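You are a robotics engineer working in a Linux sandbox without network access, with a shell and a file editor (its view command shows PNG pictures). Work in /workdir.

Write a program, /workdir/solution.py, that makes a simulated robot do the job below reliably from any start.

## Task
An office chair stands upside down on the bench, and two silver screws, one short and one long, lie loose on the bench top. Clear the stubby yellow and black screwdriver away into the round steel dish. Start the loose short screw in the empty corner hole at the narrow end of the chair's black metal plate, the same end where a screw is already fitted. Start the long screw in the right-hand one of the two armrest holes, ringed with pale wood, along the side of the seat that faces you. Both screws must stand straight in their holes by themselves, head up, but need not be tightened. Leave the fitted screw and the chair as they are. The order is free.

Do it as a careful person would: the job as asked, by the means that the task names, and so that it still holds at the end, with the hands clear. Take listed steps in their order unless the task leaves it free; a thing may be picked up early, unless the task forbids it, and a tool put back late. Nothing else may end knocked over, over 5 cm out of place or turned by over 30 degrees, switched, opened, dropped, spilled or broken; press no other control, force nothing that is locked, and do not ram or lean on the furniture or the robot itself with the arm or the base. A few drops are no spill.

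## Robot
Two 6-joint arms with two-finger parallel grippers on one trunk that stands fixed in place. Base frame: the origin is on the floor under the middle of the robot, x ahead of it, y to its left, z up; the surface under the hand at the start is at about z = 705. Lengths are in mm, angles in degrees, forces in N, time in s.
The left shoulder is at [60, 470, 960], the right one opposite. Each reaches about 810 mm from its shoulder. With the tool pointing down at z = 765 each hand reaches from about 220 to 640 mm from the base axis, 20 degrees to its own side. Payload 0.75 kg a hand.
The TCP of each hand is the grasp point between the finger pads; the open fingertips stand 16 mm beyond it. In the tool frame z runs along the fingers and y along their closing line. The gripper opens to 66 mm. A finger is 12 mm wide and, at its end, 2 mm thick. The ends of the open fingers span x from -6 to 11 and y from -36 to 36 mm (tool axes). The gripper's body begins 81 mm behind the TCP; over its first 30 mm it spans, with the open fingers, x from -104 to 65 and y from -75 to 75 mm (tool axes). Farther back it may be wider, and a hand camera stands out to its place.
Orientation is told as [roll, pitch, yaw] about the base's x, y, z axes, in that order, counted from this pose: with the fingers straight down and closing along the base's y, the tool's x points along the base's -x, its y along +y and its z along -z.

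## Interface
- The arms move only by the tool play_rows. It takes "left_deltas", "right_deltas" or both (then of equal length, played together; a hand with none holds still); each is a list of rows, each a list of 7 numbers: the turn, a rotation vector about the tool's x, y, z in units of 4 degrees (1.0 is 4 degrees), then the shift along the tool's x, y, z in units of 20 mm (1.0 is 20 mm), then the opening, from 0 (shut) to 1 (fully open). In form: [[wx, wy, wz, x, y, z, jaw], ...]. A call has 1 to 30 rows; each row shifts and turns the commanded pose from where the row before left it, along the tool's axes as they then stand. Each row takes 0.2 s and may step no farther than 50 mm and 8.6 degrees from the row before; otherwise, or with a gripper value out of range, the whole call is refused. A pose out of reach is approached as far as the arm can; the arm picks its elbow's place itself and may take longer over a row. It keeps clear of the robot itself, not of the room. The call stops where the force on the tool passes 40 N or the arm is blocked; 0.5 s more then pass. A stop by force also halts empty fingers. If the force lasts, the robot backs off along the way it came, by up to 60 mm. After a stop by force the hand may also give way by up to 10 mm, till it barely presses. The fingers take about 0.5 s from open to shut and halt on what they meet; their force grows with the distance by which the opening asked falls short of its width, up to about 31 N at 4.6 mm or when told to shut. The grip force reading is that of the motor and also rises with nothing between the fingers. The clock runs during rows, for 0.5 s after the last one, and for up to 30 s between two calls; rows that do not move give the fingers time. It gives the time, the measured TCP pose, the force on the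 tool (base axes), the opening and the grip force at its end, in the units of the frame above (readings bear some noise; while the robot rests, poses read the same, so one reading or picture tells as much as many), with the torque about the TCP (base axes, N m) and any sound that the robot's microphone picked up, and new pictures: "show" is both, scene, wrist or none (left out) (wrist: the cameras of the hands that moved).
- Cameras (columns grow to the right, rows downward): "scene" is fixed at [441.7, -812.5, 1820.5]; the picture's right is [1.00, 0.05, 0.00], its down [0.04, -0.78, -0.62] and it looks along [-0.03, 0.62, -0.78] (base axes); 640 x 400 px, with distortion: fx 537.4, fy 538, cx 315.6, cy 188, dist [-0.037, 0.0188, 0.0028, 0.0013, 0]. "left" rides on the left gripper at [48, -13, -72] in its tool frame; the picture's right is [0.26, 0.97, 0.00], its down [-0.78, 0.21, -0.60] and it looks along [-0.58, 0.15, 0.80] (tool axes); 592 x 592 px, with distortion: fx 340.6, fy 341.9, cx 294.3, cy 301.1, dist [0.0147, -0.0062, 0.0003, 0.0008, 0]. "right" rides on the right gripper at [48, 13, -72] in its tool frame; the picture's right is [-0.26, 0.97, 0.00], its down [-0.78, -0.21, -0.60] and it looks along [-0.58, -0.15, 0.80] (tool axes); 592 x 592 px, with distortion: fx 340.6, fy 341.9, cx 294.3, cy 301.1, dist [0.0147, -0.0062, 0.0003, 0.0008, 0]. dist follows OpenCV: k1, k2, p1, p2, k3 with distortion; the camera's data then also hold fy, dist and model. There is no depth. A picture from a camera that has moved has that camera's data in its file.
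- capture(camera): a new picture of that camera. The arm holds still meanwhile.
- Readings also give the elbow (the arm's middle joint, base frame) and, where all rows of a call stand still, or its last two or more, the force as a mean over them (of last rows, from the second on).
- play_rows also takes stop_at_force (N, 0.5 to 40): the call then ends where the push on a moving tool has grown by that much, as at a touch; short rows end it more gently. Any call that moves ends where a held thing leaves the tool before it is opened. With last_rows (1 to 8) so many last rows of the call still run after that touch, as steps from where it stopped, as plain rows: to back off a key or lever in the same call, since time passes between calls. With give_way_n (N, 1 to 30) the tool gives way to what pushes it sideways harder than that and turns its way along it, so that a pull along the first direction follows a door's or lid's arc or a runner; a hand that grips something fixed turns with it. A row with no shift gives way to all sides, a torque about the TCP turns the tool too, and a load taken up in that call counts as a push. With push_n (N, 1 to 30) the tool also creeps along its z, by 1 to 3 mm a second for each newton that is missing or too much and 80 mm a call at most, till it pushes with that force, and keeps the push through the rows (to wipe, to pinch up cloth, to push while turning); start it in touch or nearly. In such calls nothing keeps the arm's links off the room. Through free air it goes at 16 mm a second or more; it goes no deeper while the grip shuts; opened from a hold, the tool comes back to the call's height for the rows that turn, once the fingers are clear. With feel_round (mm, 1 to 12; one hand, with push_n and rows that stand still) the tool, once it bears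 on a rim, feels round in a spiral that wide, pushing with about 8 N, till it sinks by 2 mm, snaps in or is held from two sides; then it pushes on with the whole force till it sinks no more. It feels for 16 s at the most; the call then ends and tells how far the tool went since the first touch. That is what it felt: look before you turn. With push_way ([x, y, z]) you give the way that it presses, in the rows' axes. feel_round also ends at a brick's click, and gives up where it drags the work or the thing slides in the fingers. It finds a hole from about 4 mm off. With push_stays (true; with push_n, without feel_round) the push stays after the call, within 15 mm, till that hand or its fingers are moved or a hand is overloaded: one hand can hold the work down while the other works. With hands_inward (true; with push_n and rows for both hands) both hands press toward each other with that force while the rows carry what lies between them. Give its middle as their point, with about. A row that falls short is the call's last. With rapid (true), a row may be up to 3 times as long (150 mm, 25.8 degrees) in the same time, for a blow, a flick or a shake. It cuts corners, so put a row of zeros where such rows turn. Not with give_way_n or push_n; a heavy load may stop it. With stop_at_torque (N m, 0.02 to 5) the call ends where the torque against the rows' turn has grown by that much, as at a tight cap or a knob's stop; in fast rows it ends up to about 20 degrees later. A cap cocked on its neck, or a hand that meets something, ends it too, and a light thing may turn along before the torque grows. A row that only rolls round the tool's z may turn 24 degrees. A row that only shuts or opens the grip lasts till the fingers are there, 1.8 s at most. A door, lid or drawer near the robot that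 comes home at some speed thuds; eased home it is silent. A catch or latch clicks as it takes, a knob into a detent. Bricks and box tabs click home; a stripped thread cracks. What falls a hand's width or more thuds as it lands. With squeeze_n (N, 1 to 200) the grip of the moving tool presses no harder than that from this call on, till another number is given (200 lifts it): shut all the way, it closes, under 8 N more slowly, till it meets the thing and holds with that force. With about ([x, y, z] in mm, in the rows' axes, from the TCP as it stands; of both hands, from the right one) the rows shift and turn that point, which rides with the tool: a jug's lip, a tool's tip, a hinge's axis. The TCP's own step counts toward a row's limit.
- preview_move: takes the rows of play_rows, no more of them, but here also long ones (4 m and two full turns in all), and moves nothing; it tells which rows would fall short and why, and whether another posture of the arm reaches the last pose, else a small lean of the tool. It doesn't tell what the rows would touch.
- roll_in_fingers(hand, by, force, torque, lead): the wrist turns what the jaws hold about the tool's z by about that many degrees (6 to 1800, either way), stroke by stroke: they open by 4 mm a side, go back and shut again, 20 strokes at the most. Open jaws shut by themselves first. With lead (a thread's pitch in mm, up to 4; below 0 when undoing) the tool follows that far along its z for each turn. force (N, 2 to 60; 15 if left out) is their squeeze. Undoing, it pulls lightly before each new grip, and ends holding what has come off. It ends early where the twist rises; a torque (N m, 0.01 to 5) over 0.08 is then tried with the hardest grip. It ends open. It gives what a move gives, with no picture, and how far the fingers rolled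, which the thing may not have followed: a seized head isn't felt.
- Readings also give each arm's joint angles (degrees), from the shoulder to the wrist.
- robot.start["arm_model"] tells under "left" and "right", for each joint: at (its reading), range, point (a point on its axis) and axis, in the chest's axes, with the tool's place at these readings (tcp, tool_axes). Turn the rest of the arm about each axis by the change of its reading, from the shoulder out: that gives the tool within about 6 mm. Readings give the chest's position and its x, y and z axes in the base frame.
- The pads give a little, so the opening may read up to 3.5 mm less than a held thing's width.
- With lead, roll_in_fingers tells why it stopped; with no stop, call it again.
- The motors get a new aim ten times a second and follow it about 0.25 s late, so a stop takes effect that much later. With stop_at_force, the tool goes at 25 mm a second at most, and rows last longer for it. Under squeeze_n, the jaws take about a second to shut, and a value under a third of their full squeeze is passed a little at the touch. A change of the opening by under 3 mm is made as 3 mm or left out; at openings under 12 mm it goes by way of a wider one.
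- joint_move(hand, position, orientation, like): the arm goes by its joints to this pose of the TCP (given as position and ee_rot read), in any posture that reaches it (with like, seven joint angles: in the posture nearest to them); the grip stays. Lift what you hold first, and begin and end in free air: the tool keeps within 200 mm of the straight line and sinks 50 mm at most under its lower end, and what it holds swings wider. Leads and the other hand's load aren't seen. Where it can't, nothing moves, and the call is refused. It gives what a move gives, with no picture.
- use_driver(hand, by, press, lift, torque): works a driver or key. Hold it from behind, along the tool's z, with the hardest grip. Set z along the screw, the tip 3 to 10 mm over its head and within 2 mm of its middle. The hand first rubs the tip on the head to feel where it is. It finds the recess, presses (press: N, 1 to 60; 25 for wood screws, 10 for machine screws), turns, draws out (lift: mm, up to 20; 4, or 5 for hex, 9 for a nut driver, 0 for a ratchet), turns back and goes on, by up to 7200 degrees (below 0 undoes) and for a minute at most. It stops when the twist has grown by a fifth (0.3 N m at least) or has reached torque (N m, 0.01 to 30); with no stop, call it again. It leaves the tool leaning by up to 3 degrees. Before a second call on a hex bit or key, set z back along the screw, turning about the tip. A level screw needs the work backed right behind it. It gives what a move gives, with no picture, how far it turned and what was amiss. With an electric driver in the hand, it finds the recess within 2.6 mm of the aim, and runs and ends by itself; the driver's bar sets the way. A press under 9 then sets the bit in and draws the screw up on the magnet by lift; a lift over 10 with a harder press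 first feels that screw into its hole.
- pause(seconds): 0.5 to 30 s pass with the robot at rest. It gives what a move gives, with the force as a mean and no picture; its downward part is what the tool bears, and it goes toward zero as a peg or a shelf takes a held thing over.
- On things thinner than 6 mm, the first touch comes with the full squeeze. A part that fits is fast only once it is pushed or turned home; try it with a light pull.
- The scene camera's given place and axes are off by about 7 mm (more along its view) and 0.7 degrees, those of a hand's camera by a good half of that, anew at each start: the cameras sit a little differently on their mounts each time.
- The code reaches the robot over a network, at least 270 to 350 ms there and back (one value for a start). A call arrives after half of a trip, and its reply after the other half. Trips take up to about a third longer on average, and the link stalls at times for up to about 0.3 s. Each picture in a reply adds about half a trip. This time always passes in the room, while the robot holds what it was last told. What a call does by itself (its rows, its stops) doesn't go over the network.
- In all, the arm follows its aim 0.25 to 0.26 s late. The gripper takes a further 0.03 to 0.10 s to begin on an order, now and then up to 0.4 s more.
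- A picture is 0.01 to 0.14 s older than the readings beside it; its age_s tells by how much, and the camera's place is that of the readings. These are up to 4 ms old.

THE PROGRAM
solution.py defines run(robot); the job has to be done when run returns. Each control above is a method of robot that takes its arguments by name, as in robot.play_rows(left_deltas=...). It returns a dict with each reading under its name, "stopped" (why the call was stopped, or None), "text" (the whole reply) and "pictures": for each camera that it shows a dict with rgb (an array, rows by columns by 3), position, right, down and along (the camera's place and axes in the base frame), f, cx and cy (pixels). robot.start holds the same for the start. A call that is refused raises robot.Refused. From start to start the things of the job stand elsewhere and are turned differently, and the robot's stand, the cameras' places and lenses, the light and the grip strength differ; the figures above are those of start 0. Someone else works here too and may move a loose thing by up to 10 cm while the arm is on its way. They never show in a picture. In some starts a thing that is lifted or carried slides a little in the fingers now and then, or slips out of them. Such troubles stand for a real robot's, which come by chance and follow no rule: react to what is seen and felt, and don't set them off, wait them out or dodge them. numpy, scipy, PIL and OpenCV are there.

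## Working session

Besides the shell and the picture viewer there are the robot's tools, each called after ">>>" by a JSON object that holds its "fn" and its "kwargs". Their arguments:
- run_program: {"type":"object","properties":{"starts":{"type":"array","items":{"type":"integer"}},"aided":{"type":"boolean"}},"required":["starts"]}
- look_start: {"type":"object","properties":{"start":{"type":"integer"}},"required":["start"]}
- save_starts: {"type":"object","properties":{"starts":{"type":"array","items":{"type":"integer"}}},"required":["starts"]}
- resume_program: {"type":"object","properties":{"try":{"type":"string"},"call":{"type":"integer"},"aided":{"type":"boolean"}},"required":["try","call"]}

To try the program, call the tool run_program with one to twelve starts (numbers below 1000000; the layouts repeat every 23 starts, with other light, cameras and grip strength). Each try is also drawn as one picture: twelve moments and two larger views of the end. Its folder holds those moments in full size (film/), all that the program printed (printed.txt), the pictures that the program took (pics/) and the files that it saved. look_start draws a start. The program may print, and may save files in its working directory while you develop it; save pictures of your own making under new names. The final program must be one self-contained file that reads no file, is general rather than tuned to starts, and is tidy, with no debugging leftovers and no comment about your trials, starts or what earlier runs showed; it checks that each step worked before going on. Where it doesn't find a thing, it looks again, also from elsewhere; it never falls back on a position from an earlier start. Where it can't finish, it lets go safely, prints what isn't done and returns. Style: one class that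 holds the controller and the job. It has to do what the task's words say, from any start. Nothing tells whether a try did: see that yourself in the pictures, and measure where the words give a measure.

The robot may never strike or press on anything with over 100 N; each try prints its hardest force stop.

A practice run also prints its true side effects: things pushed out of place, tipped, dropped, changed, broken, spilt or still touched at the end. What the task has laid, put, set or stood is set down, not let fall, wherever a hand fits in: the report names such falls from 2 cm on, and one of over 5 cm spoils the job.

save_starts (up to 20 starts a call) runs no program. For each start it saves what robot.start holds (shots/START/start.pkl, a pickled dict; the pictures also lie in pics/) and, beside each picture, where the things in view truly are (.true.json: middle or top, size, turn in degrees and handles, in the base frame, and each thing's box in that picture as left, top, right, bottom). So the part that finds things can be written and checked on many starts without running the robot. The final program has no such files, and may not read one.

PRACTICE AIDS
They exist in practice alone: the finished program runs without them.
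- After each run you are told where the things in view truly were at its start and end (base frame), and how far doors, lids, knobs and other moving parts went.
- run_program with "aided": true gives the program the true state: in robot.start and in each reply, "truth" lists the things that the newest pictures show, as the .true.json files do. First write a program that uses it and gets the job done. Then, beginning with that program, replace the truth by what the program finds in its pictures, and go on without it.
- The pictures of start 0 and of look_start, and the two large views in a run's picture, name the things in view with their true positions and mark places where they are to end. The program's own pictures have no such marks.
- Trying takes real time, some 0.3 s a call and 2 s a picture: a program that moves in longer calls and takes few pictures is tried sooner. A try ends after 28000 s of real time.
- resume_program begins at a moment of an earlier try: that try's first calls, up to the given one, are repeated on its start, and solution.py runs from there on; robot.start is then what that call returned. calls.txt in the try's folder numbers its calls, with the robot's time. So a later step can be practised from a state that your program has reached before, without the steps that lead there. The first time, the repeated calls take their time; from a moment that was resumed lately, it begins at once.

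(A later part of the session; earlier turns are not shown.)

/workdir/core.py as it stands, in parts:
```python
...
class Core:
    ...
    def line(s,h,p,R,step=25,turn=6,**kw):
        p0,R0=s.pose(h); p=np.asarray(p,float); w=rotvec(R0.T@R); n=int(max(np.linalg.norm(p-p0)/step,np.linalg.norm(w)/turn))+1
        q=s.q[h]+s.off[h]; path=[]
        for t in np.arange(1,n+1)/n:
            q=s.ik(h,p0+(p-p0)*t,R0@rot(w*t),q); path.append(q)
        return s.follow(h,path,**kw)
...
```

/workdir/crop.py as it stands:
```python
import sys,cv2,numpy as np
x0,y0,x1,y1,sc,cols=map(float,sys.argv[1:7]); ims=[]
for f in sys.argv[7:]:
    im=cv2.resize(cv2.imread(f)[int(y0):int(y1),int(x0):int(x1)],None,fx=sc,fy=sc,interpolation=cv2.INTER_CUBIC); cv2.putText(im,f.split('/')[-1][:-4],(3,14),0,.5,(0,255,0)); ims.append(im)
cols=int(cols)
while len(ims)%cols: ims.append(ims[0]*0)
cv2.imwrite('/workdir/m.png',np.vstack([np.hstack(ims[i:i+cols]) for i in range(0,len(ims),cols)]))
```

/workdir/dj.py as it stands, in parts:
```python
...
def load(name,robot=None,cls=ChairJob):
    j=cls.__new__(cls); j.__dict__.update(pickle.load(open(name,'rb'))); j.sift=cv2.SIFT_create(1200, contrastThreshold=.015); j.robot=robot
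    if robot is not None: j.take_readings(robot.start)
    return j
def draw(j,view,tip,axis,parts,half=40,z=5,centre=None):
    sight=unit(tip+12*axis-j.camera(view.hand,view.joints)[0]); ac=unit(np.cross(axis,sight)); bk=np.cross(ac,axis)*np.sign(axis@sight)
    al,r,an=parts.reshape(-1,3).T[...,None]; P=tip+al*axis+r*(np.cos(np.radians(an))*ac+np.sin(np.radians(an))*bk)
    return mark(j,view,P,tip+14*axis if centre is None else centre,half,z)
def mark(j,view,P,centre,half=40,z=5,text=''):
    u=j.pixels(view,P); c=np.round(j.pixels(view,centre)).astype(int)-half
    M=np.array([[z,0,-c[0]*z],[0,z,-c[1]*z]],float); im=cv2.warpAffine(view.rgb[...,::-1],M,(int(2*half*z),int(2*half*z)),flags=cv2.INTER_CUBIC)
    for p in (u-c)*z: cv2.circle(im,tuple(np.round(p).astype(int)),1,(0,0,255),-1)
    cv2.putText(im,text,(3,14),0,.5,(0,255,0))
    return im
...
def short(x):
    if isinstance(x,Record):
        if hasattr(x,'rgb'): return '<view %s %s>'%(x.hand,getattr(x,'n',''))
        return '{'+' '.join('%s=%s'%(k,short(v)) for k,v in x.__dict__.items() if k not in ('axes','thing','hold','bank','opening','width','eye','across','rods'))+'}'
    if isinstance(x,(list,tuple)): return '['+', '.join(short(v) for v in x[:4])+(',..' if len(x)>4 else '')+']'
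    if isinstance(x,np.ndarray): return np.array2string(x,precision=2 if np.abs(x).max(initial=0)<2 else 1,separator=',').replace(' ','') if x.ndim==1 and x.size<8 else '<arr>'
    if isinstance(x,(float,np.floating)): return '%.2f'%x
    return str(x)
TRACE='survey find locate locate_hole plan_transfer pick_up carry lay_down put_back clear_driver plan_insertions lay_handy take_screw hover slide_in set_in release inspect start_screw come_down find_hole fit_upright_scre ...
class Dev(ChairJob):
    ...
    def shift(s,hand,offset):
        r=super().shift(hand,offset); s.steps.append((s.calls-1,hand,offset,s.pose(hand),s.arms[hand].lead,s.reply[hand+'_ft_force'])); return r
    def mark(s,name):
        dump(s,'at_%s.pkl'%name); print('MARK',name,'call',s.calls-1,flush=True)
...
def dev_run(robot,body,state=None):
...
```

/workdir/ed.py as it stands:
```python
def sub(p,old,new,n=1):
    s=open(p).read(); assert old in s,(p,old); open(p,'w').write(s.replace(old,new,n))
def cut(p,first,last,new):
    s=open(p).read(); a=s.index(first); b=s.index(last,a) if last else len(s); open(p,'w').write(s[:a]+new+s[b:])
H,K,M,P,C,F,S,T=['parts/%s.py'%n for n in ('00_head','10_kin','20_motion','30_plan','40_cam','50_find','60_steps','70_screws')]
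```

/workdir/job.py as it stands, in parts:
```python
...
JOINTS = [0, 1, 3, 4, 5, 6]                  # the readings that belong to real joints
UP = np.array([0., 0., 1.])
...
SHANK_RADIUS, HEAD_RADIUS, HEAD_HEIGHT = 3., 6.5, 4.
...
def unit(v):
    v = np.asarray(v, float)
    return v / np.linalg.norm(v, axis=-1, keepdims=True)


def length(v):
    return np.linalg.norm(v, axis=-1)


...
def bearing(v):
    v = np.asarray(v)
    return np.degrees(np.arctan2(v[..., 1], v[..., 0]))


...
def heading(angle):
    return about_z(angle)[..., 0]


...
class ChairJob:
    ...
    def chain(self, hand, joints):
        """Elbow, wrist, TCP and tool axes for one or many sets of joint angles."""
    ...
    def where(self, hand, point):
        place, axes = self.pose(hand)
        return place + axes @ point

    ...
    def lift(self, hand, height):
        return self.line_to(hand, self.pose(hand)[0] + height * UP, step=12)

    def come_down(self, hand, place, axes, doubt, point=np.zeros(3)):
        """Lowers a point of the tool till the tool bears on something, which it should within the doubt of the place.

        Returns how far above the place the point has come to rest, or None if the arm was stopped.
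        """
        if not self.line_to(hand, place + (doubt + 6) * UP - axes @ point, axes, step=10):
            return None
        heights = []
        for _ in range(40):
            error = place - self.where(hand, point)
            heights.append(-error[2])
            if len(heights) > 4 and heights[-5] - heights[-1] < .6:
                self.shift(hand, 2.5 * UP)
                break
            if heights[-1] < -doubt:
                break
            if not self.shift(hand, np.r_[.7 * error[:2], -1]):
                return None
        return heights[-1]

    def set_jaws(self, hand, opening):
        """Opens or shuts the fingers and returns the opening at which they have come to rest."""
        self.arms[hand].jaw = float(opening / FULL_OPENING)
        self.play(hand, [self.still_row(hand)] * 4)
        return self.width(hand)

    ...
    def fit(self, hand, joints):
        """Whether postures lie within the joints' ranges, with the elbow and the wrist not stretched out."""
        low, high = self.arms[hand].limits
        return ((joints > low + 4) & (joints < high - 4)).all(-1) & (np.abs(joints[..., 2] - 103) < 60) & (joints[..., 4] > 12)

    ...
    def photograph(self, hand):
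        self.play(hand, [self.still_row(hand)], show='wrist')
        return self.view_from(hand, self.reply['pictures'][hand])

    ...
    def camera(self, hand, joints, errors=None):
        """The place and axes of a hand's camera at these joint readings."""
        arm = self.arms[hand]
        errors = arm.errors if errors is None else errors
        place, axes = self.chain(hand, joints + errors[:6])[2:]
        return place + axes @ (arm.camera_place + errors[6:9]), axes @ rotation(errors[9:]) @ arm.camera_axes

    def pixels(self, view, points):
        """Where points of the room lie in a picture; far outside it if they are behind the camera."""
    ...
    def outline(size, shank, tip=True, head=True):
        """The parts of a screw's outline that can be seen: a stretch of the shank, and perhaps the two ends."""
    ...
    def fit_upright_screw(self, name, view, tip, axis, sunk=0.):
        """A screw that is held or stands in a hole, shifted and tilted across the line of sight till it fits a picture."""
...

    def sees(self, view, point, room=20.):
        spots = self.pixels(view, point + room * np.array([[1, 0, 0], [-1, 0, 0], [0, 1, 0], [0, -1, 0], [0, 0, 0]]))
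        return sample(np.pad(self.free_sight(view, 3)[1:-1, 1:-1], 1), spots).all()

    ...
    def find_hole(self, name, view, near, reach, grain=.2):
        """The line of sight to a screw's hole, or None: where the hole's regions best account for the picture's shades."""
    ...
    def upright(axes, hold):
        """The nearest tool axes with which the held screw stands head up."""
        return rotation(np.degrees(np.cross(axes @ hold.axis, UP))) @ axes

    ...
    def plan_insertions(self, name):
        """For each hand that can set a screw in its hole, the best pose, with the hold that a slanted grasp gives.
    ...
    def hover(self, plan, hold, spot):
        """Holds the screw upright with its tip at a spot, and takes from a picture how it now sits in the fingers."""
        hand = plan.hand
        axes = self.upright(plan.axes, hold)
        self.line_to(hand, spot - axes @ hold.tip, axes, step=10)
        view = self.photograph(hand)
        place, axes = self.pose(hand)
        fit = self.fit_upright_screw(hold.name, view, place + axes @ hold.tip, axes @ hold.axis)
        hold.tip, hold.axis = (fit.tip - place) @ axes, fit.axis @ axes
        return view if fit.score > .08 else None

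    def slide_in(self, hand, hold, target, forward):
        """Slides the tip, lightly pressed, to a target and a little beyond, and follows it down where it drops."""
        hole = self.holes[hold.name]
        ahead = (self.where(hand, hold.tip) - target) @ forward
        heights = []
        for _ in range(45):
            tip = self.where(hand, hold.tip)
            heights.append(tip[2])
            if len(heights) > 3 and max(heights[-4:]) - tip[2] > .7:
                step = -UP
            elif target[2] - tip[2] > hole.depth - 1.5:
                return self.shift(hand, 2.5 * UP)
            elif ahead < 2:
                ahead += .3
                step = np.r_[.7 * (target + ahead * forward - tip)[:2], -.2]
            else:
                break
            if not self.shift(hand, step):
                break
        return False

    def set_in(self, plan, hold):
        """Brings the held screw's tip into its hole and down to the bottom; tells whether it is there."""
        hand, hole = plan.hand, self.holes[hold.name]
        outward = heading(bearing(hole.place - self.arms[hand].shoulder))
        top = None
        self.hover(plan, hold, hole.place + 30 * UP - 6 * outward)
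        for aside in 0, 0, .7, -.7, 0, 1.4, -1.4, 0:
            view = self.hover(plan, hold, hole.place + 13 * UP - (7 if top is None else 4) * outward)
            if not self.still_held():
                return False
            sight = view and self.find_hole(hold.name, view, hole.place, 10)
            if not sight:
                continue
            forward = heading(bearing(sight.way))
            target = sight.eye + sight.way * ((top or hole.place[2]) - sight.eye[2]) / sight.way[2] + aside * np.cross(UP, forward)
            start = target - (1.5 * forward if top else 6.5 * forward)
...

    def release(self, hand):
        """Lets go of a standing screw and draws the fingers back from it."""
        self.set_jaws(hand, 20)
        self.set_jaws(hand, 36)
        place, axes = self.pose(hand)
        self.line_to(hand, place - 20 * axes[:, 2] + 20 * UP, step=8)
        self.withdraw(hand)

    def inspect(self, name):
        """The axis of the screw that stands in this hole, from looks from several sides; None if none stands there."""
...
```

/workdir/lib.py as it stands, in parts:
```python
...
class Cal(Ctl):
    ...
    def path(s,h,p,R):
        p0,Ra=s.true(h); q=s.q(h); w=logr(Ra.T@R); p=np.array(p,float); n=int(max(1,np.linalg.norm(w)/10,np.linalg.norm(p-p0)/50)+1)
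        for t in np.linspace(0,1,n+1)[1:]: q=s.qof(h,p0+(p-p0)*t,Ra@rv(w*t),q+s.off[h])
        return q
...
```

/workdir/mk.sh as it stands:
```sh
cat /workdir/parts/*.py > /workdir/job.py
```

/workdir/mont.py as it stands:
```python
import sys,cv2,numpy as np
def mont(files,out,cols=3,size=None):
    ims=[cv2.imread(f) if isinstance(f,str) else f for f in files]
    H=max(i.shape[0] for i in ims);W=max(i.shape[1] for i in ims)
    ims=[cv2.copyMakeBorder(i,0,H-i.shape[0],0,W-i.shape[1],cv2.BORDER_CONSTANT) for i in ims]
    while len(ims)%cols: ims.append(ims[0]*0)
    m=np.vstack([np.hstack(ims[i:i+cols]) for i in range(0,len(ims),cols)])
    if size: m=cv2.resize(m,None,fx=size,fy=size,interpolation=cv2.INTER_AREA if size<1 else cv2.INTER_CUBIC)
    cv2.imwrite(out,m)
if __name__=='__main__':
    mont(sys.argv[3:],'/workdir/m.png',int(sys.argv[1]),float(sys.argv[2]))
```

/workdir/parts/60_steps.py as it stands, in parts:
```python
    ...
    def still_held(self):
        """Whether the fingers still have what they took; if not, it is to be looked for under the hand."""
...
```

```bash
cd /workdir && cat > t19.py <<'E'
from dj import *
j=load('runs/029_start9/at_short.pkl'); log=pickle.load(open('runs/030_start9/id.pkl','rb')); hand='left'
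c0,q0,t0=log[0][:3]; last=c0+[.05,0,0,0,0,0]; pt=np.array([16.3,0,27.2]); out=heading(-41.3); side=np.cross(UP,out)
def tip(q):
    p,R=j.chain(hand,q)[2:]; return (p+R@pt)@np.array([out,side,UP]).T
for c,q,told,F,T,t in log:
    k=np.abs(c-last).argmax(); last=c
    print(k+1,'%5.2f |'%((c-c0)[k]),' '.join('%4.1f'%x for x in (told-t0)[JOINTS]),'|',' '.join('%5.1f'%x for x in tip(q)-tip(q0)))
E
python3 t19.py > o.txt; paste <(sed -n 1,48p o.txt) <(sed -n 73,120p o.txt) <(sed -n 121,168p o.txt)
```

```text
1  0.00 |  0.0  0.0  0.0  0.0  0.0  0.0 |   0.0   0.0   0.0	2 -0.20 | -0.3 -1.1  0.3 -0.2  0.1  0.1 |   1.2   3.4  11.2	4  1.00 | -0.2 -2.0  0.4  0.5 -0.4  0.2 |   4.1   1.6  23.5
1 -0.05 | -0.1 -0.1  0.0  0.0  0.0 -0.1 |   0.1   0.4   0.3	2 -0.40 | -0.3 -1.1  0.2 -0.1 -0.1  0.1 |   1.8   3.4  11.9	4  1.20 | -0.2 -2.0  0.4  1.4 -0.4 -0.1 |   4.3   0.0  23.5
1 -0.10 | -0.3 -0.1  0.0  0.3  0.0 -0.4 |   0.3   2.2   0.9	2 -0.60 | -0.3 -1.1  0.2 -0.1  0.0  0.1 |   1.9   3.2  12.7	4  1.00 | -0.2 -2.0  0.3  1.5 -0.4 -0.1 |   4.5  -0.1  23.6
1 -0.15 | -0.3 -0.1  0.0  0.3  0.0 -0.4 |   0.4   2.4   1.4	2 -0.80 | -0.3 -1.1  0.1 -0.1  0.1  0.2 |   2.1   3.2  13.2	4  0.80 | -0.2 -2.0  0.3  0.0 -0.3  0.7 |   4.5   2.3  23.4
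1 -0.20 | -0.3 -0.1  0.0  0.2  0.0 -0.1 |   0.7   3.3   1.8	2 -1.00 | -0.3 -1.2  0.0 -0.1  0.1  0.2 |   2.5   3.0  13.8	4  0.60 | -0.2 -2.0  0.2 -0.1 -0.3  0.7 |   4.5   2.0  23.4
1 -0.25 | -0.4 -0.2 -0.1  0.0  0.0  0.2 |   0.6   4.0   2.3	2 -1.20 | -0.3 -1.2  0.0 -0.6  0.2  0.5 |   2.5   3.8  14.2	4  0.40 | -0.2 -2.0  0.2  0.5 -0.3 -0.2 |   4.7   1.1  23.6
1 -0.30 | -0.4 -0.2 -0.1  0.0  0.0  0.1 |   0.8   4.6   2.7	2 -1.40 | -0.3 -1.2  0.0 -0.7  0.2  0.5 |   2.4   3.7  14.9	4  0.20 | -0.2 -1.9  0.1  0.7 -0.3 -0.3 |   4.9   1.1  23.7
1 -0.35 | -0.6 -0.2 -0.1  0.3  0.1 -0.1 |   0.9   6.0   2.9	2 -1.60 | -0.2 -1.3  0.0 -0.7  0.0  0.6 |   3.4   3.5  16.2	4  0.00 | -0.2 -1.9  0.1  0.8 -0.3 -0.5 |   5.1   0.9  23.7
1 -0.40 | -0.6 -0.2 -0.2  0.4  0.1 -0.3 |   1.2   6.5   4.0	2 -1.80 | -0.2 -1.3  0.0 -0.8  0.1  0.7 |   3.1   3.5  16.5	5 -0.15 | -0.2 -1.9  0.1  0.3 -0.6 -0.4 |   5.5   2.1  24.3
1 -0.45 | -0.7 -0.3 -0.2  0.5  0.1 -0.4 |   1.3   7.0   4.4	2 -2.00 | -0.2 -1.6 -0.1  0.2  0.1 -0.5 |   3.9   1.9  20.1	5 -0.30 | -0.2 -1.9  0.1  0.2 -0.7 -0.3 |   5.5   2.3  24.1
1 -0.40 | -0.7 -0.3 -0.2  0.5  0.2 -0.4 |   1.3   7.1   4.7	2 -2.20 | -0.2 -1.8 -0.1  0.3 -0.2 -0.5 |   5.2   1.8  24.0	5 -0.45 | -0.2 -1.9  0.2  0.2 -0.7 -0.3 |   5.5   2.3  23.8
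1 -0.35 | -0.7 -0.3 -0.3  0.5  0.2 -0.4 |   1.4   7.1   5.2	2 -2.40 | -0.2 -2.0  0.0  0.4 -0.2 -0.5 |   5.2   1.7  25.8	5 -0.60 | -0.2 -1.9  0.2  0.2 -0.7 -0.3 |   5.7   2.1  23.8
1 -0.30 | -0.7 -0.3 -0.3  0.4  0.2 -0.4 |   1.7   7.2   5.8	2 -2.60 | -0.2 -2.3  0.0  0.6 -0.3 -0.6 |   6.3   1.5  30.3	5 -0.75 | -0.2 -1.8  0.2  0.5 -0.9 -0.5 |   6.2   1.8  24.4
1 -0.25 | -0.7 -0.3 -0.3  0.3  0.2 -0.3 |   1.9   7.3   6.1	2 -2.80 | -0.2 -2.6  0.1  0.5 -0.3 -0.6 |   6.4   1.6  32.4	5 -0.90 | -0.2 -1.8  0.2  0.5 -1.0 -0.6 |   6.3   1.7  24.3
1 -0.20 | -0.6 -0.4 -0.3  0.1  0.2  0.0 |   1.9   6.7   6.1	2 -3.00 | -0.2 -2.7  0.1  0.6 -0.1 -0.6 |   6.0   1.6  33.1	5 -0.75 | -0.2 -1.8  0.2  0.5 -1.1 -0.6 |   6.1   1.8  23.9
1 -0.15 | -0.6 -0.4 -0.3  0.1  0.2  0.0 |   1.9   6.6   6.4	2 -3.20 | -0.2 -2.9  0.1  0.7 -0.2 -0.6 |   6.6   1.3  35.6	5 -0.60 | -0.2 -1.8  0.3  0.6 -1.2 -0.6 |   6.2   1.6  23.7
1 -0.10 | -0.5 -0.4 -0.3 -0.1  0.1  0.2 |   2.0   5.6   6.6	2 -3.00 | -0.2 -2.9  0.1  0.7 -0.2 -0.6 |   6.5   1.6  35.9	5 -0.45 | -0.2 -1.8  0.3  0.6 -1.2 -0.6 |   6.1   1.6  23.3
1 -0.05 | -0.5 -0.4 -0.3  0.1  0.1 -0.2 |   2.0   5.3   6.8	2 -2.80 | -0.2 -2.9  0.2  0.6 -0.7 -0.6 |   7.9   1.6  37.4	5 -0.30 | -0.2 -1.8  0.4 -0.2 -0.8 -0.2 |   4.9   3.1  21.9
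1  0.00 | -0.5 -0.5 -0.3  0.1  0.1 -0.2 |   2.0   5.1   7.1	2 -2.60 | -0.2 -3.0  0.2  0.3 -0.4 -0.4 |   7.2   2.0  37.0	5 -0.15 | -0.2 -1.8  0.3 -0.2 -0.7 -0.2 |   4.8   3.0  21.8
1  0.05 | -0.4 -0.5 -0.3  0.1  0.1 -0.2 |   2.0   4.4   7.6	2 -2.40 | -0.2 -3.0  0.2  0.3 -0.3 -0.4 |   6.7   1.9  36.7	5  0.00 | -0.2 -1.8  0.3  0.0 -0.2 -0.1 |   3.5   2.5  20.2
1  0.10 | -0.4 -0.5 -0.3  0.1  0.1 -0.2 |   2.0   3.8   7.8	2 -2.20 | -0.2 -3.0  0.1  0.6 -0.3 -0.5 |   6.9   1.3  36.8	5  0.15 | -0.2 -1.8  0.3  0.1 -0.2 -0.2 |   3.5   2.3  20.2
1  0.15 | -0.3 -0.5 -0.3  0.0  0.1 -0.2 |   2.2   3.1   8.1	2 -2.00 | -0.2 -3.0  0.2  0.5 -0.3 -0.5 |   6.9   1.3  36.9	5  0.30 | -0.2 -1.8  0.3  0.1 -0.2 -0.2 |   3.4   2.4  20.0
1  0.20 | -0.2 -0.5 -0.3 -0.1  0.1  0.0 |   2.2   2.5   8.2	2 -1.80 | -0.2 -3.0  0.2  0.6 -0.3 -0.5 |   6.9   1.4  36.9	5  0.45 | -0.2 -1.8  0.3 -0.1 -0.2  0.0 |   3.3   2.6  19.8
1  0.25 | -0.1 -0.6 -0.3 -0.2  0.1  0.2 |   2.4   1.5   8.5	2 -1.60 | -0.2 -3.0  0.5  0.5 -0.8 -0.5 |   6.5   1.6  35.7	5  0.60 | -0.2 -1.8  0.3 -0.1 -0.2  0.0 |   3.1   2.7  19.5
1  0.30 | -0.1 -0.6 -0.3 -0.2  0.1  0.2 |   2.4   1.5   8.8	2 -1.40 | -0.2 -3.0  0.6  0.4 -0.3 -0.5 |   5.3   1.7  34.2	5  0.75 | -0.2 -1.7  0.4  0.1  0.2  0.1 |   2.0   2.1  18.2
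1  0.35 |  0.0 -0.6 -0.1 -0.4 -0.1  0.4 |   2.4   0.3   8.5	2 -1.20 | -0.2 -3.0  0.5  0.4 -0.3 -0.5 |   5.4   1.7  34.4	5  0.90 | -0.2 -1.7  0.3  0.1  0.2  0.0 |   2.0   1.9  18.2
1  0.40 |  0.0 -0.6 -0.1 -0.5 -0.1  0.5 |   2.2   0.0   8.4	2 -1.00 | -0.2 -3.0  0.5  0.4 -0.7 -0.5 |   6.3   1.9  35.4	5  0.75 | -0.2 -1.7  0.3  0.1  0.3  0.0 |   2.0   1.9  18.1
1  0.45 |  0.1 -0.6 -0.1  0.0 -0.1 -0.1 |   1.9  -1.8   8.5	2 -0.80 | -0.2 -3.0  0.6  0.4 -0.4 -0.5 |   5.4   2.1  34.1	5  0.60 | -0.2 -1.7  0.3  0.1  0.3  0.0 |   1.9   2.0  18.0
1  0.50 |  0.1 -0.7  0.0  0.4 -0.1 -0.5 |   1.9  -2.4   8.7	2 -0.60 | -0.2 -2.9  0.5  0.3 -0.3 -0.5 |   5.1   1.9  33.0	5  0.45 | -0.2 -1.7  0.3  0.2  0.2 -0.1 |   2.1   1.9  18.1
1  0.55 |  0.1 -0.7  0.0  0.4  0.0 -0.5 |   1.8  -2.4   8.8	2 -0.40 | -0.2 -2.9  0.5  0.4 -0.6 -0.5 |   5.8   2.0  33.7	5  0.30 | -0.2 -1.7  0.3  0.0  0.0  0.0 |   2.6   2.3  18.5
1  0.50 |  0.1 -0.7 -0.1  0.4  0.0 -0.5 |   2.4  -2.6   8.9	2 -0.20 | -0.2 -2.7  0.5  0.4 -0.7 -0.5 |   5.7   1.8  31.7	5  0.15 | -0.2 -1.7  0.1 -0.1  0.3  0.0 |   2.5   2.3  19.4
1  0.45 |  0.1 -0.7 -0.1  0.4  0.0 -0.5 |   2.2  -2.6   9.0	2  0.00 | -0.2 -2.6  0.7  0.4 -0.9 -0.5 |   5.6   2.1  30.2	5  0.00 | -0.2 -1.7  0.1 -0.2 -0.1  0.1 |   3.6   2.6  20.1
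1  0.40 |  0.1 -0.7 -0.1  0.4  0.0 -0.5 |   2.4  -2.6   9.3	4 -0.20 | -0.2 -2.6  0.7  0.4 -1.0 -0.5 |   5.4   2.0  29.2	6 -0.30 | -0.2 -1.7  0.1 -0.3 -0.1  0.1 |   3.6   2.6  20.0
1  0.35 |  0.1 -0.7 -0.1  0.6  0.1 -0.7 |   2.2  -2.7   9.6	4 -0.40 | -0.2 -2.5  0.8  0.3 -1.0 -0.5 |   5.1   2.1  27.6	6 -0.60 | -0.2 -1.7  0.1 -0.3 -0.1 -0.3 |   3.8   2.7  20.1
1  0.30 |  0.1 -0.7 -0.1  0.7  0.1 -0.8 |   2.3  -2.2   9.9	4 -0.60 | -0.2 -2.4  0.8 -0.3 -0.7 -0.3 |   3.9   3.0  25.1	6 -0.90 | -0.2 -1.6  0.1 -0.2 -0.1 -0.5 |   3.8   2.7  20.0
1  0.25 |  0.0 -0.7 -0.1  0.8  0.1 -0.9 |   2.2  -1.7  10.2	4 -0.80 | -0.2 -2.3  0.7 -0.2 -0.4 -0.3 |   3.1   3.1  23.7	6 -1.20 | -0.2 -1.6  0.1 -0.2 -0.1 -1.2 |   3.7   2.8  19.8
1  0.20 | -0.1 -0.8 -0.2  0.6  0.1 -0.4 |   2.5  -0.6  10.4	4 -1.00 | -0.3 -2.2  0.7 -0.8 -0.9 -0.1 |   4.4   4.3  24.6	6 -0.90 | -0.2 -1.6  0.1  0.1 -0.2 -1.3 |   3.8   1.9  20.0
1  0.15 | -0.1 -0.8 -0.2  0.5  0.1 -0.4 |   2.6  -0.5  10.6	4 -1.20 | -0.2 -2.2  0.8 -1.6 -0.7  0.2 |   3.4   5.5  23.8	6 -0.60 | -0.2 -1.6  0.4 -0.4 -0.6 -0.3 |   3.6   3.0  18.8
1  0.10 | -0.1 -0.8 -0.2  0.5  0.1 -0.4 |   2.7  -0.2  10.8	4 -1.00 | -0.2 -2.2  0.7 -1.6 -0.6  0.2 |   3.4   5.5  23.7	6 -0.30 | -0.2 -1.6  0.4 -0.1 -0.6 -0.3 |   3.6   2.5  18.7
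1  0.05 | -0.2 -0.8 -0.2  0.6  0.1 -0.5 |   2.7   0.7  10.9	4 -0.80 | -0.2 -2.2  0.7 -0.8 -0.6  0.0 |   3.6   4.1  23.7	6  0.00 | -0.2 -1.6  0.4  0.2 -0.6 -0.3 |   3.7   1.6  18.3
3 -0.15 | -0.2 -0.8 -0.2  0.7 -0.1 -0.5 |   3.2   1.0  11.5	4 -0.60 | -0.2 -2.2  0.7 -0.8 -0.6  0.0 |   3.7   4.1  23.6	6  0.30 | -0.2 -1.6  0.6  0.6 -0.7 -0.5 |   3.2   1.1  17.5
3 -0.30 | -0.2 -0.8 -0.2  0.6 -0.1 -0.5 |   3.2   1.4  11.7	4 -0.40 | -0.2 -2.2  0.7 -0.4 -0.2  0.0 |   2.6   3.3  22.1	6  0.60 | -0.2 -1.6  0.6  0.1 -0.7  0.4 |   2.9   2.0  17.2
3 -0.45 | -0.2 -0.8 -0.2  0.5  0.0 -0.5 |   2.9   1.7  11.6	4 -0.20 | -0.2 -2.1  0.5 -0.2 -0.4 -0.1 |   4.0   2.7  24.2	6  0.90 | -0.2 -1.6  0.6  0.1 -0.7  0.4 |   3.0   1.9  17.3
3 -0.60 | -0.2 -0.9 -0.4  0.5  0.3 -0.5 |   3.1   1.7  12.9	4  0.00 | -0.2 -2.1  0.5 -0.1 -0.4 -0.1 |   4.0   2.6  24.0	6  1.20 | -0.2 -1.6  0.6 -0.3 -0.7  1.4 |   3.1   2.3  17.3
3 -0.75 | -0.2 -0.9 -0.5  0.7  0.1 -0.6 |   4.2   1.5  14.5	4  0.20 | -0.2 -2.1  0.5  0.9 -0.4 -0.6 |   3.9   1.1  23.8	6  0.90 | -0.2 -1.6  0.6 -0.1 -0.7  1.3 |   3.1   1.9  17.3
3 -0.90 | -0.3 -0.9 -0.7  0.7  0.1 -0.6 |   5.0   1.3  16.1	4  0.40 | -0.2 -2.1  0.5  0.6 -0.4 -0.6 |   4.0   1.6  23.7	6  0.60 | -0.2 -1.6  0.6 -0.1 -0.7  0.9 |   3.1   2.0  17.4
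3 -1.05 | -0.3 -0.9 -1.1  0.5  0.3 -0.6 |   6.3   1.9  18.8	4  0.60 | -0.2 -2.1  0.4  0.6 -0.4  0.0 |   4.1   1.6  23.7	6  0.30 | -0.2 -1.6  0.5 -0.1 -0.5  0.7 |   2.8   2.0  17.1
3 -1.20 | -0.3 -0.9 -1.2  0.2  0.3 -0.5 |   6.6   2.5  19.3	4  0.80 | -0.2 -2.1  0.4  0.6 -0.4  0.1 |   4.1   1.6  23.6	6  0.00 | -0.2 -1.6  0.5  0.0 -0.5 -0.1 |   3.0   1.9  17.3
```

```bash
cd /workdir && cat > t20.py <<'E'
from dj import *
j=load('runs/029_start9/state.pkl')
for n in range(36,45):
    v=j.all[n]; p,R=j.chain(v.hand,v.joints+v.errors[:6])[2:]
    t=[x for x in v.truth if x['name']=='short screw' and x['centre'][0]<650]
    print(n,short(p+R@[16.3,0,27.2]+13*R@[-.74,0,-.67]),short(R@[-.74,0,-.67]),t)
E
python3 t20.py; ls dev; grep -n "plate\|PH" dev/*.py | head -20
```

```text
36 [585.3,-18.4,830.] [0.,0.,1.] [{'name': 'short screw', 'centre': [587.0, -15.0, 829.0], 'size': [13.0, 13.0, 26.0], 'yaw': 123.0, 'tilt': 3, 'foot_top_z': [816.0, 843.0]}]
37 [585.4,-18.9,810.8] [0.03,0.03,1.] [{'name': 'short screw', 'centre': [587.0, -16.0, 810.0], 'size': [13.0, 13.0, 26.0], 'yaw': 123.0, 'tilt': 1, 'foot_top_z': [797.0, 823.0]}]
38 [581.5,-17.4,814.7] [0.03,0.03,1.] [{'name': 'short screw', 'centre': [583.0, -15.0, 814.0], 'size': [13.0, 13.0, 26.0], 'yaw': 123.0, 'tilt': 1, 'foot_top_z': [801.0, 827.0]}]
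39 [583.2,-20.1,821.1] [0.01,0.03,1.] [{'name': 'short screw', 'centre': [584.0, -17.0, 821.0], 'size': [13.0, 13.0, 26.0], 'yaw': 122.0, 'tilt': 2, 'foot_top_z': [807.0, 834.0]}]
40 [580.8,-19.3,818.5] [0.02,0.03,1.] [{'name': 'short screw', 'centre': [582.0, -17.0, 818.0], 'size': [13.0, 13.0, 26.0], 'yaw': 122.0, 'tilt': 1, 'foot_top_z': [805.0, 831.0]}]
41 [583.1,-17.8,818.6] [0.01,0.03,1.] [{'name': 'short screw', 'centre': [584.0, -15.0, 818.0], 'size': [13.0, 13.0, 26.0], 'yaw': 122.0, 'tilt': 1, 'foot_top_z': [805.0, 831.0]}]
42 [585.,-19.1,821.9] [0.01,0.04,1.] [{'name': 'short screw', 'centre': [586.0, -16.0, 821.0], 'size': [13.0, 13.0, 26.0], 'yaw': 121.0, 'tilt': 1, 'foot_top_z': [808.0, 834.0]}]
43 [580.6,-18.5,813.8] [0.02,0.02,1.] [{'name': 'short screw', 'centre': [581.0, -15.0, 813.0], 'size': [13.0, 13.0, 26.0], 'yaw': 121.0, 'tilt': 2, 'foot_top_z': [800.0, 827.0]}]
44 [583.6,-18.7,821.] [0.,0.03,1.] [{'name': 'short screw', 'centre': [585.0, -16.0, 821.0], 'size': [13.0, 13.0, 26.0], 'yaw': 121.0, 'tilt': 1, 'foot_top_z': [808.0, 834.0]}]
dyn.py
int.py
lag.py
map.pkl
sfm1.pkl
sfm1.py
sfm2.pkl
sfm2.py
sfm3.py
sfm4.pkl
sfm4.py
sfm5.py
sfm6.py
sfm7.py
stair.py
stair2.py
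```

```bash
cd /workdir && cat > t20.py <<'E'
from dj import *
from mont import mont
j=load('runs/029_start9/state.pkl'); ims=[]; name='short screw'
for n in (37,38,41):
    v=j.all[n]; p,R=j.chain(v.hand,v.joints+j.arms[v.hand].errors[:6])[2:]
    tip,axis=p+R@[16.3,0,27.2],unit(R@[-.74,0,-.67]); parts=j.outline(26,(1.5,19))
    ims.append(draw(j,v,tip,axis,parts,55,3.3,tip+12*axis))
    f=j.fit_upright_screw(name,v,tip,axis); print(short(f),short((f.tip-p)@R))
    ims.append(draw(j,v,f.tip,f.axis,parts,55,3.3,tip+12*axis))
mont(ims[::2]+ims[1::2],'m.png',3)
E
python3 t20.py
```

```text
{tip=[585.4,-18.8,798.8] axis=[0.01,-0.,1.] aside=0.08 raised=1.02 lean=-2.43 score=0.18} [15.6,0.6,26.4]
{tip=[581.5,-17.4,802.7] axis=[0.01,0.01,1.] aside=0.07 raised=0.97 lean=-1.89 score=0.19} [15.6,0.5,26.5]
{tip=[583.2,-17.7,806.7] axis=[-0.01,-0.,1.] aside=0.06 raised=1.10 lean=-2.03 score=0.21} [15.5,0.5,26.4]
```

View /workdir/m.png

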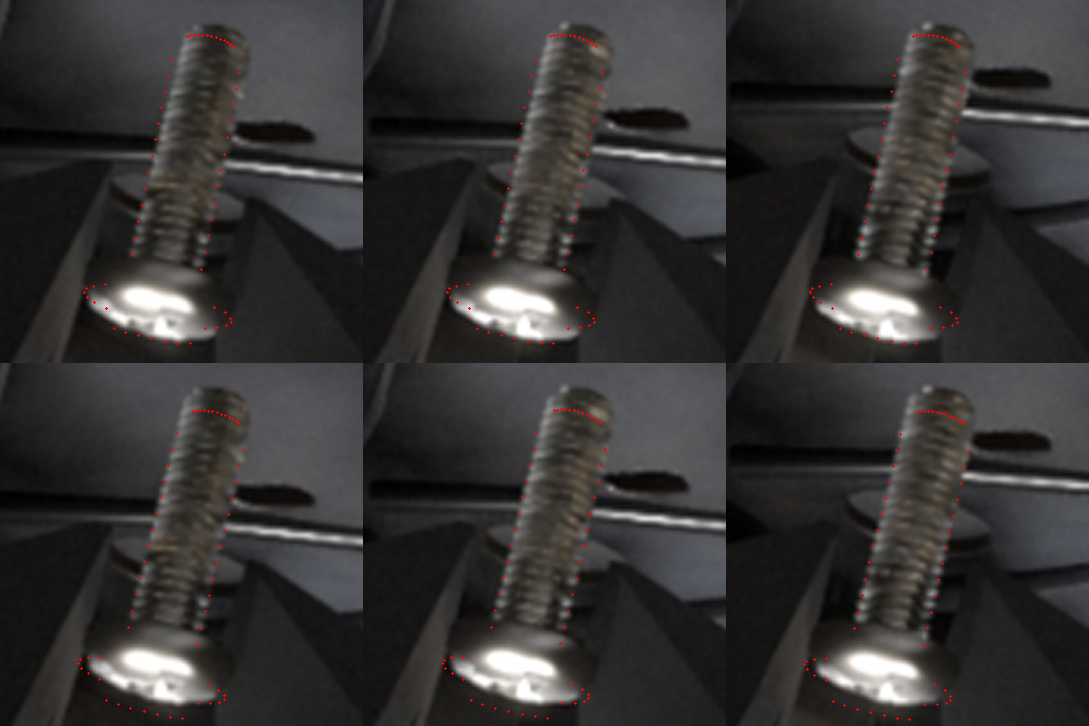

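```bash
cd /workdir && ls runs/021_start23/pics | tr '\n' ' ' | cut -c1-900; cat > t21.py <<'E'
from dj import *
from mont import mont
j=load('runs/029_start9/state.pkl'); ims=[]; name='short screw'
def shank_end(self, view, tip, axis):
    across = unit(np.cross(axis, tip - self.camera(view.hand, view.joints)[0]))
    backward = np.cross(axis, across)
    along, aside = np.arange(-9, 9, .1), np.r_[-4.4, np.linspace(-2.4, 2.4, 13), 4.4]
    ring = np.outer(aside, across) + np.outer(np.sqrt(np.maximum(SHANK_RADIUS ** 2 - aside ** 2, 0)), backward)
    spots = self.pixels(view, tip + along[:, None, None] * axis + ring).astype(np.float32)
    strip = np.log(cv2.remap(np.float32(view.rgb), spots, None, cv2.INTER_LINEAR) + 25)
    beside = strip[:, :1] + (strip[:, -1:] - strip[:, :1]) * ((aside - aside[0]) / np.ptp(aside))[:, None]
    contrast = np.log(np.abs(strip - beside).mean((1, 2)) + .03)
    step = ndimage.gaussian_filter1d(contrast, 10, order=1)
    k=np.argmax(step[30:-30])+30
    return along[k],step[k]*25,strip,contrast
for n in range(36,45):
    v=j.all[n]; p,R=j.chain(v.hand,v.joints+j.arms[v.hand].errors[:6])[2:]
    tip,axis=p+R@[16.3,0,27.2],unit(R@[-.74,0,-.67])
    f=j.fit_upright_screw(name,v,tip,axis); t0=f.tip-f.raised*f.axis
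    e,s,strip,c=shank_end(j,v,t0,f.axis); print(n,'%.2f %.2f'%(e,s))
    im=cv2.resize(np.uint8(np.clip((np.exp(strip)-25)*1.8,0,255))[...,::-1],(60,360),interpolation=cv2.INTER_NEAREST); im=np.hstack([im,np.zeros((360,60,3),np.uint8)])
    for k,x in enumerate(c): cv2.circle(im,(int(60+(x+3.6)*20),2*k),1,(0,255,0))
    cv2.line(im,(50,int((e+9)*20)),(120,int((e+9)*20)),(0,0,255)); ims.append(im)
mont(ims,'m.png',9)
E
python3 t21.py
```

```text
079_left.json 079_left.png 089_left.json 089_left.png 092_left.json 092_left.png 094_left.json 094_left.png 096_left.json 096_left.png 098_left.json 098_left.png 101_left.json 101_left.png 103_left.json 103_left.png 105_left.json 105_left.png 107_left.json 107_left.png 109_left.json 109_left.png 112_left.json 112_left.png 114_left.json 114_left.png 116_left.json 116_left.png 118_left.json 118_left.png 121_left.json 121_left.png 123_left.json 123_left.png 125_left.json 125_left.png 127_left.json 127_left.png 129_left.json 129_left.png 132_left.json 132_left.png 134_left.json 134_left.png 136_left.json 136_left.png 139_left.json 139_left.png 141_left.json 141_left.png 144_left.json 144_left.png 
36 3.70 0.83
37 -0.90 1.57
38 -1.00 1.55
39 -2.00 1.70
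40 -0.90 1.26
41 -0.90 1.79
42 -3.30 2.23
43 -1.20 1.43
44 -2.30 1.81
```

View /workdir/m.png

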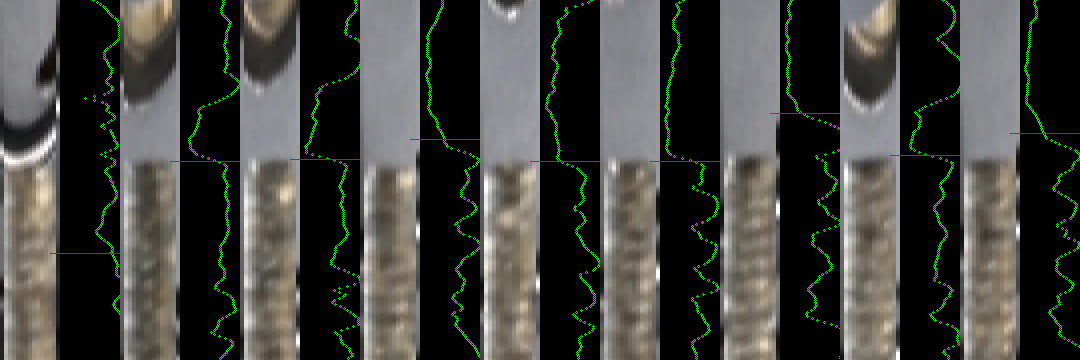

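```bash
cd /workdir && python3 - <<'E'
from ed import *
sub(F,'''    def sees(self, view, point, room=20.):''','''    def shank_end(self, view, tip, axis):
        """How far up its axis a held screw really ends, and how clearly: the picture is plain beyond that and not behind it."""
        across = unit(np.cross(axis, tip - self.camera(view.hand, view.joints)[0]))
        along, angles = np.arange(-7, 7, .1), np.radians(np.linspace(-50, 50, 13))[:, None]
        points = tip + along[:, None, None] * axis + SHANK_RADIUS * (np.sin(angles) * across + np.cos(angles) * np.cross(axis, across))
        strip = np.log(cv2.remap(np.float32(view.rgb), np.float32(self.pixels(view, points)), None, cv2.INTER_LINEAR) + 25)
        bands = np.lib.stride_tricks.sliding_window_view(strip, 41, axis=0)
        unlike = np.abs(bands - bands[..., :18].mean((1, 3), keepdims=True)).mean((1, 2))
        score = np.log((unlike[:, 21:32].mean(1) + .03) / (unlike[:, :20].mean(1) + .03))
        return along[20 + score.argmax()], score.max()

    def sees(self, view, point, room=10.):''')
E
sh mk.sh; cat > t21.py <<'E'
from dj import *
from mont import mont
import glob
j=load('runs/029_start9/state.pkl'); ims=[]; name='short screw'
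for n in range(36,45):
    v=j.all[n]; p,R=j.chain(v.hand,v.joints+j.arms[v.hand].errors[:6])[2:]
    tip,axis=p+R@[16.3,0,27.2],unit(R@[-.74,0,-.67])
    f=j.fit_upright_screw(name,v,tip,axis); t0=f.tip-f.raised*f.axis
    print(n,'%.2f %.2f'%j.shank_end(v,t0,f.axis))
E
python3 t21.py; python3 crop.py 150 20 450 320 0.9 4 runs/021_start23/pics/{089,092,098,105,114,123,132,141}_left.png
```

```text
36 -3.00 1.17
37 -1.00 1.67
38 -1.10 1.74
39 -0.70 1.40
40 -0.90 1.67
41 -1.10 1.63
42 -1.30 1.61
43 -1.20 1.95
44 -1.20 1.55
```

View /workdir/m.png

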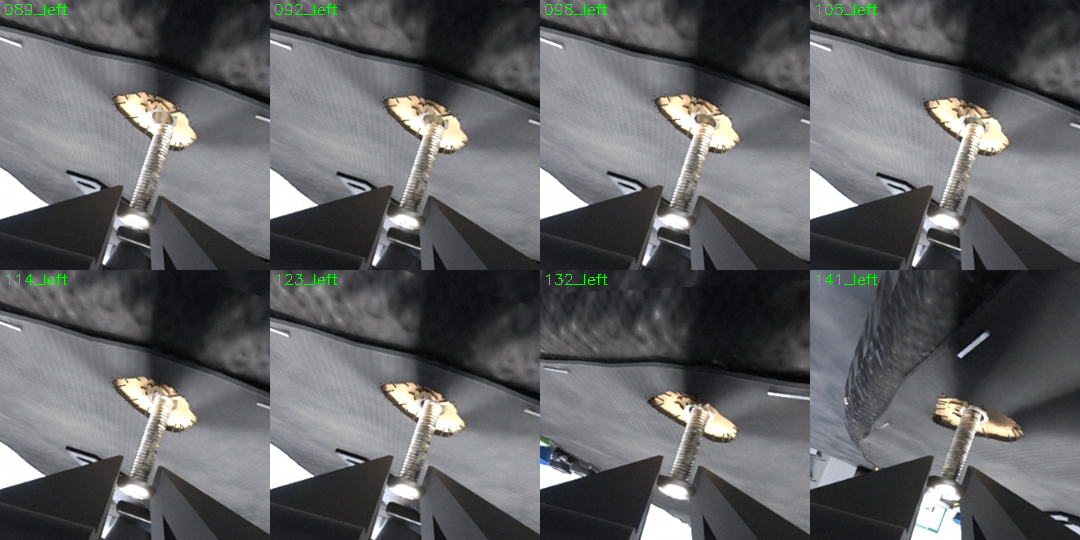

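```bash
cd /workdir && python3 - <<'E'
from ed import *
cut(M,"        heights = []\n        for _ in range(40):","    def set_jaws",'''        heights = []
        for _ in range(30):
            error = place - self.where(hand, point)
            heights.append(-error[2])
            if heights[-1] < -doubt or (len(heights) > 4 and np.ptp(heights[-5:]) < .8):
                break
            if not self.shift(hand, np.r_[.7 * error[:2] * (1 - 1 / max(length(error[:2]), 1)), -1.5]):
                return None
        return heights[-1]

''')
cut(T,"        fit = self.fit_upright_screw(hold.name, view, place + axes @ hold.tip","    def release",'''        fit = self.fit_upright_screw(hold.name, view, place + axes @ hold.tip, axes @ hold.axis)
        raised, clarity = self.shank_end(view, fit.tip, fit.axis)
        hold.tip, hold.axis = (fit.tip + raised * (clarity > .6) * fit.axis - place) @ axes, fit.axis @ axes
        return view if fit.score > .08 else None

    def feel_for_hole(self, hand, hold, target, forward):
        """Wipes the lightly pressed tip from side to side, on over a target, till it has sunk to the bottom of the hole."""
        hole, side = self.holes[hold.name], np.cross(UP, forward)
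        for _ in range(24):
            side = -side
            for _ in range(10):
                offset = self.where(hand, hold.tip) - target
                if offset[2] < 1.5 - hole.depth:
                    return True
                if offset @ side > 1:
                    break
                if not self.shift(hand, side):
                    return False
            if offset @ forward > 3 or not self.shift(hand, .6 * forward - .3 * UP):
                break
        return False

    def set_in(self, plan, hold):
        """Brings the held screw's tip into its hole and down to the bottom; tells whether it is there."""
        hand, hole = plan.hand, self.holes[hold.name]
        forward = heading(bearing(plan.axes[:, 2]))
        self.hover(plan, hold, hole.place + 30 * UP - 6 * forward)
        for _ in range(3):
            view = self.hover(plan, hold, hole.place + 13 * UP - 6 * forward)
            if not self.still_held():
                return False
            sight = view and self.find_hole(hold.name, view, hole.place, 10)
            if not sight:
                continue
            height = self.come_down(hand, sight.place - 6 * forward, self.upright(plan.axes, hold), 6, hold.tip)
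            if height is not None and abs(height) < 6:
                hole.place = sight.place + sight.way * height / sight.way[2]
                if self.feel_for_hole(hand, hold, hole.place, forward):
                    return True
            self.lift(hand, 15)
        return False

''')
sub('dj.py',"slide_in","feel_for_hole shank_end")
E
sh mk.sh; cat > solution.py <<'E'
import sys; sys.path.insert(0,'/workdir')
from dj import *
def body(j):
    name='short screw'; j.arms['left'].jaw=0.; j.arms['left'].lead=np.array([0,-1.5,.3,0,0,0]); j.steps=[]
    j.holes[name].place=np.array([589.8,-23.9,786.])
    plan=[p for p in j.plan_insertions(name) if p.hand=='left'][0]
    hold=Record(name=name,tip=np.array([16.3,0,27.2]),axis=unit([-.74,0,-.67])); j.taken_from=Record(hand='left',thing=Record(width=11.3,name=name))
    ok=j.set_in(plan,hold); j.hold=hold; j.photograph('left'); j.mark('in')
    if ok: j.release('left'); j.inspect(name)
def run(robot): dev_run(robot,body,state='/workdir/runs/029_start9/at_short.pkl')
E
cat > t18.py <<'E'
from dj import *
import sys
j=load(sys.argv[1]+'/state.pkl'); a,b=int(sys.argv[2]),int(sys.argv[3]); name=sys.argv[4]+' screw'; pt=np.array(eval(sys.argv[5])) if len(sys.argv)>5 else j.hold.tip
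hp=j.holes[name].place; tot=np.zeros(3); out=[]
for c,hand,off,(p,R),lead,f in j.steps:
    if a<=c<=b:
        fw=heading(bearing(R[:,2])); B=np.array([fw,np.cross(UP,fw),UP]).T; tot+=off@B
        out.append('%d %4.1f %4.1f %5.1f > %4.1f %4.1f %4.1f'%(c,*tot,*((p+R@pt-hp)@B)))
n=(len(out)+2)//3
for i in range(n): print('  | '.join(out[i::n]))
E
```

```text
(no output)
```

>>> {"fn": "resume_program", "kwargs": {"try": "029_start9", "call": 182, "aided": true}}

```text
start 9: the program ran to its end; ended at 665 s after 246 calls; force stops 0; side effects: none; picture: runs/031_start9/film.png
truly, at the start (base frame, mm): stubby screwdriver middle [465.0, -156.0, 801.0], turned -17.0 degrees; screw dish middle [249.0, -186.0, 718.0], turned -166.0 degrees; short screw middle [314.0, 69.0, 710.0], turned 0.0 degrees; near left plate hole top [591.0, -20.0, 780.0], turned -102.0 degrees; long screw middle [285.0, -14.0, 710.0], turned -90.0 degrees; near right armrest hole top [460.0, -165.0, 780.0], turned -102.0 degrees; castor socket middle [517.0, -396.0, 1135.0], turned to 0.0 degrees (shut 0.0, open 360.0); gas lift middle [650.0, -127.0, 1061.0], slid to -0.0 (shut -100.0, open 0.0); five-star base middle [650.0, -127.0, 1120.0], turned to -0.0 degrees (shut 0.0, open 360.0); red screwdriver middle [644.0, 43.0, 800.0], turned 174.0 degrees; tension knob middle [650.0, -201.0, 852.0], turned to 360.0 degrees (shut 0.0, open 1440.0); tilt housing middle [650.0, -134.0, 840.0], turned to -0.0 degrees (shut 0.0, open 12.0); short screw middle [709.0, -20.0, 779.0], turned -82.0 degrees; tilt mechanism middle [650.0, -121.0, 803.0], turned -90.0 degrees; chair seat middle [668.0, -113.0, 745.0], turned -102.0 degrees; height lever middle [747.0,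 -102.0, 845.0], turned to -0.0 degrees (shut 0.0, open 12.0)
truly, at the end (base frame, mm): stubby screwdriver middle [244.0, -194.0, 726.0], turned -57.0 degrees; screw dish middle [250.0, -190.0, 718.0], turned -166.0 degrees; short screw middle [590.0, -21.0, 793.0], turned 115.0 degrees; near left plate hole top [591.0, -20.0, 780.0], turned -102.0 degrees; long screw middle [285.0, -14.0, 710.0], turned -90.0 degrees; near right armrest hole top [460.0, -165.0, 780.0], turned -102.0 degrees; tilt housing middle [650.0, -134.0, 840.0], turned to -0.0 degrees (shut 0.0, open 12.0); tilt mechanism middle [650.0, -121.0, 803.0], turned -90.0 degrees; chair seat middle [668.0, -113.0, 745.0], turned -102.0 degrees; short screw middle [709.0, -20.0, 779.0], turned -82.0 degrees; red screwdriver middle [644.0, 43.0, 800.0], turned 174.0 degrees; tension knob middle [650.0, -202.0, 852.0], turned to 360.0 degrees (shut 0.0, open 1440.0); height lever middle [747.0, -102.0, 845.0], turned to -0.0 degrees (shut 0.0, open 12.0); gas lift middle [650.0, -127.0, 1061.0], slid to -0.3 (shut -100.0, open 0.0); five-star base middle [650.0, -127.0, 1120.0], turned to -0.0 degrees (shut 0.0, open 360.0); castor middle [349.0, -102.0, 1167.0], turned -102.0 degrees
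truly, parts that move: castor socket turns from 0 (shut) to 360 (open) degrees: 0 at the start, 0 to 0 on the way, -0 at the end; gas lift slides from -100 (shut) to 0 (open) mm: -0 at the start, -0.3 to -0 on the way, -0.3 at the end; five-star base turns from 0 (shut) to 360 (open) degrees: -0 at the start, -0 to -0 on the way, -0 at the end; tension knob turns from 0 (shut) to 1440 (open) degrees: 360 at the start, 360 to 360 on the way, 360 at the end; tilt housing turns from 0 (shut) to 12 (open) degrees: -0 at the start, -0 to -0 on the way, -0 at the end; height lever turns from 0 (shut) to 12 (open) degrees: -0 at the start, -0 to -0 on the way, -0 at the end
390 s
```

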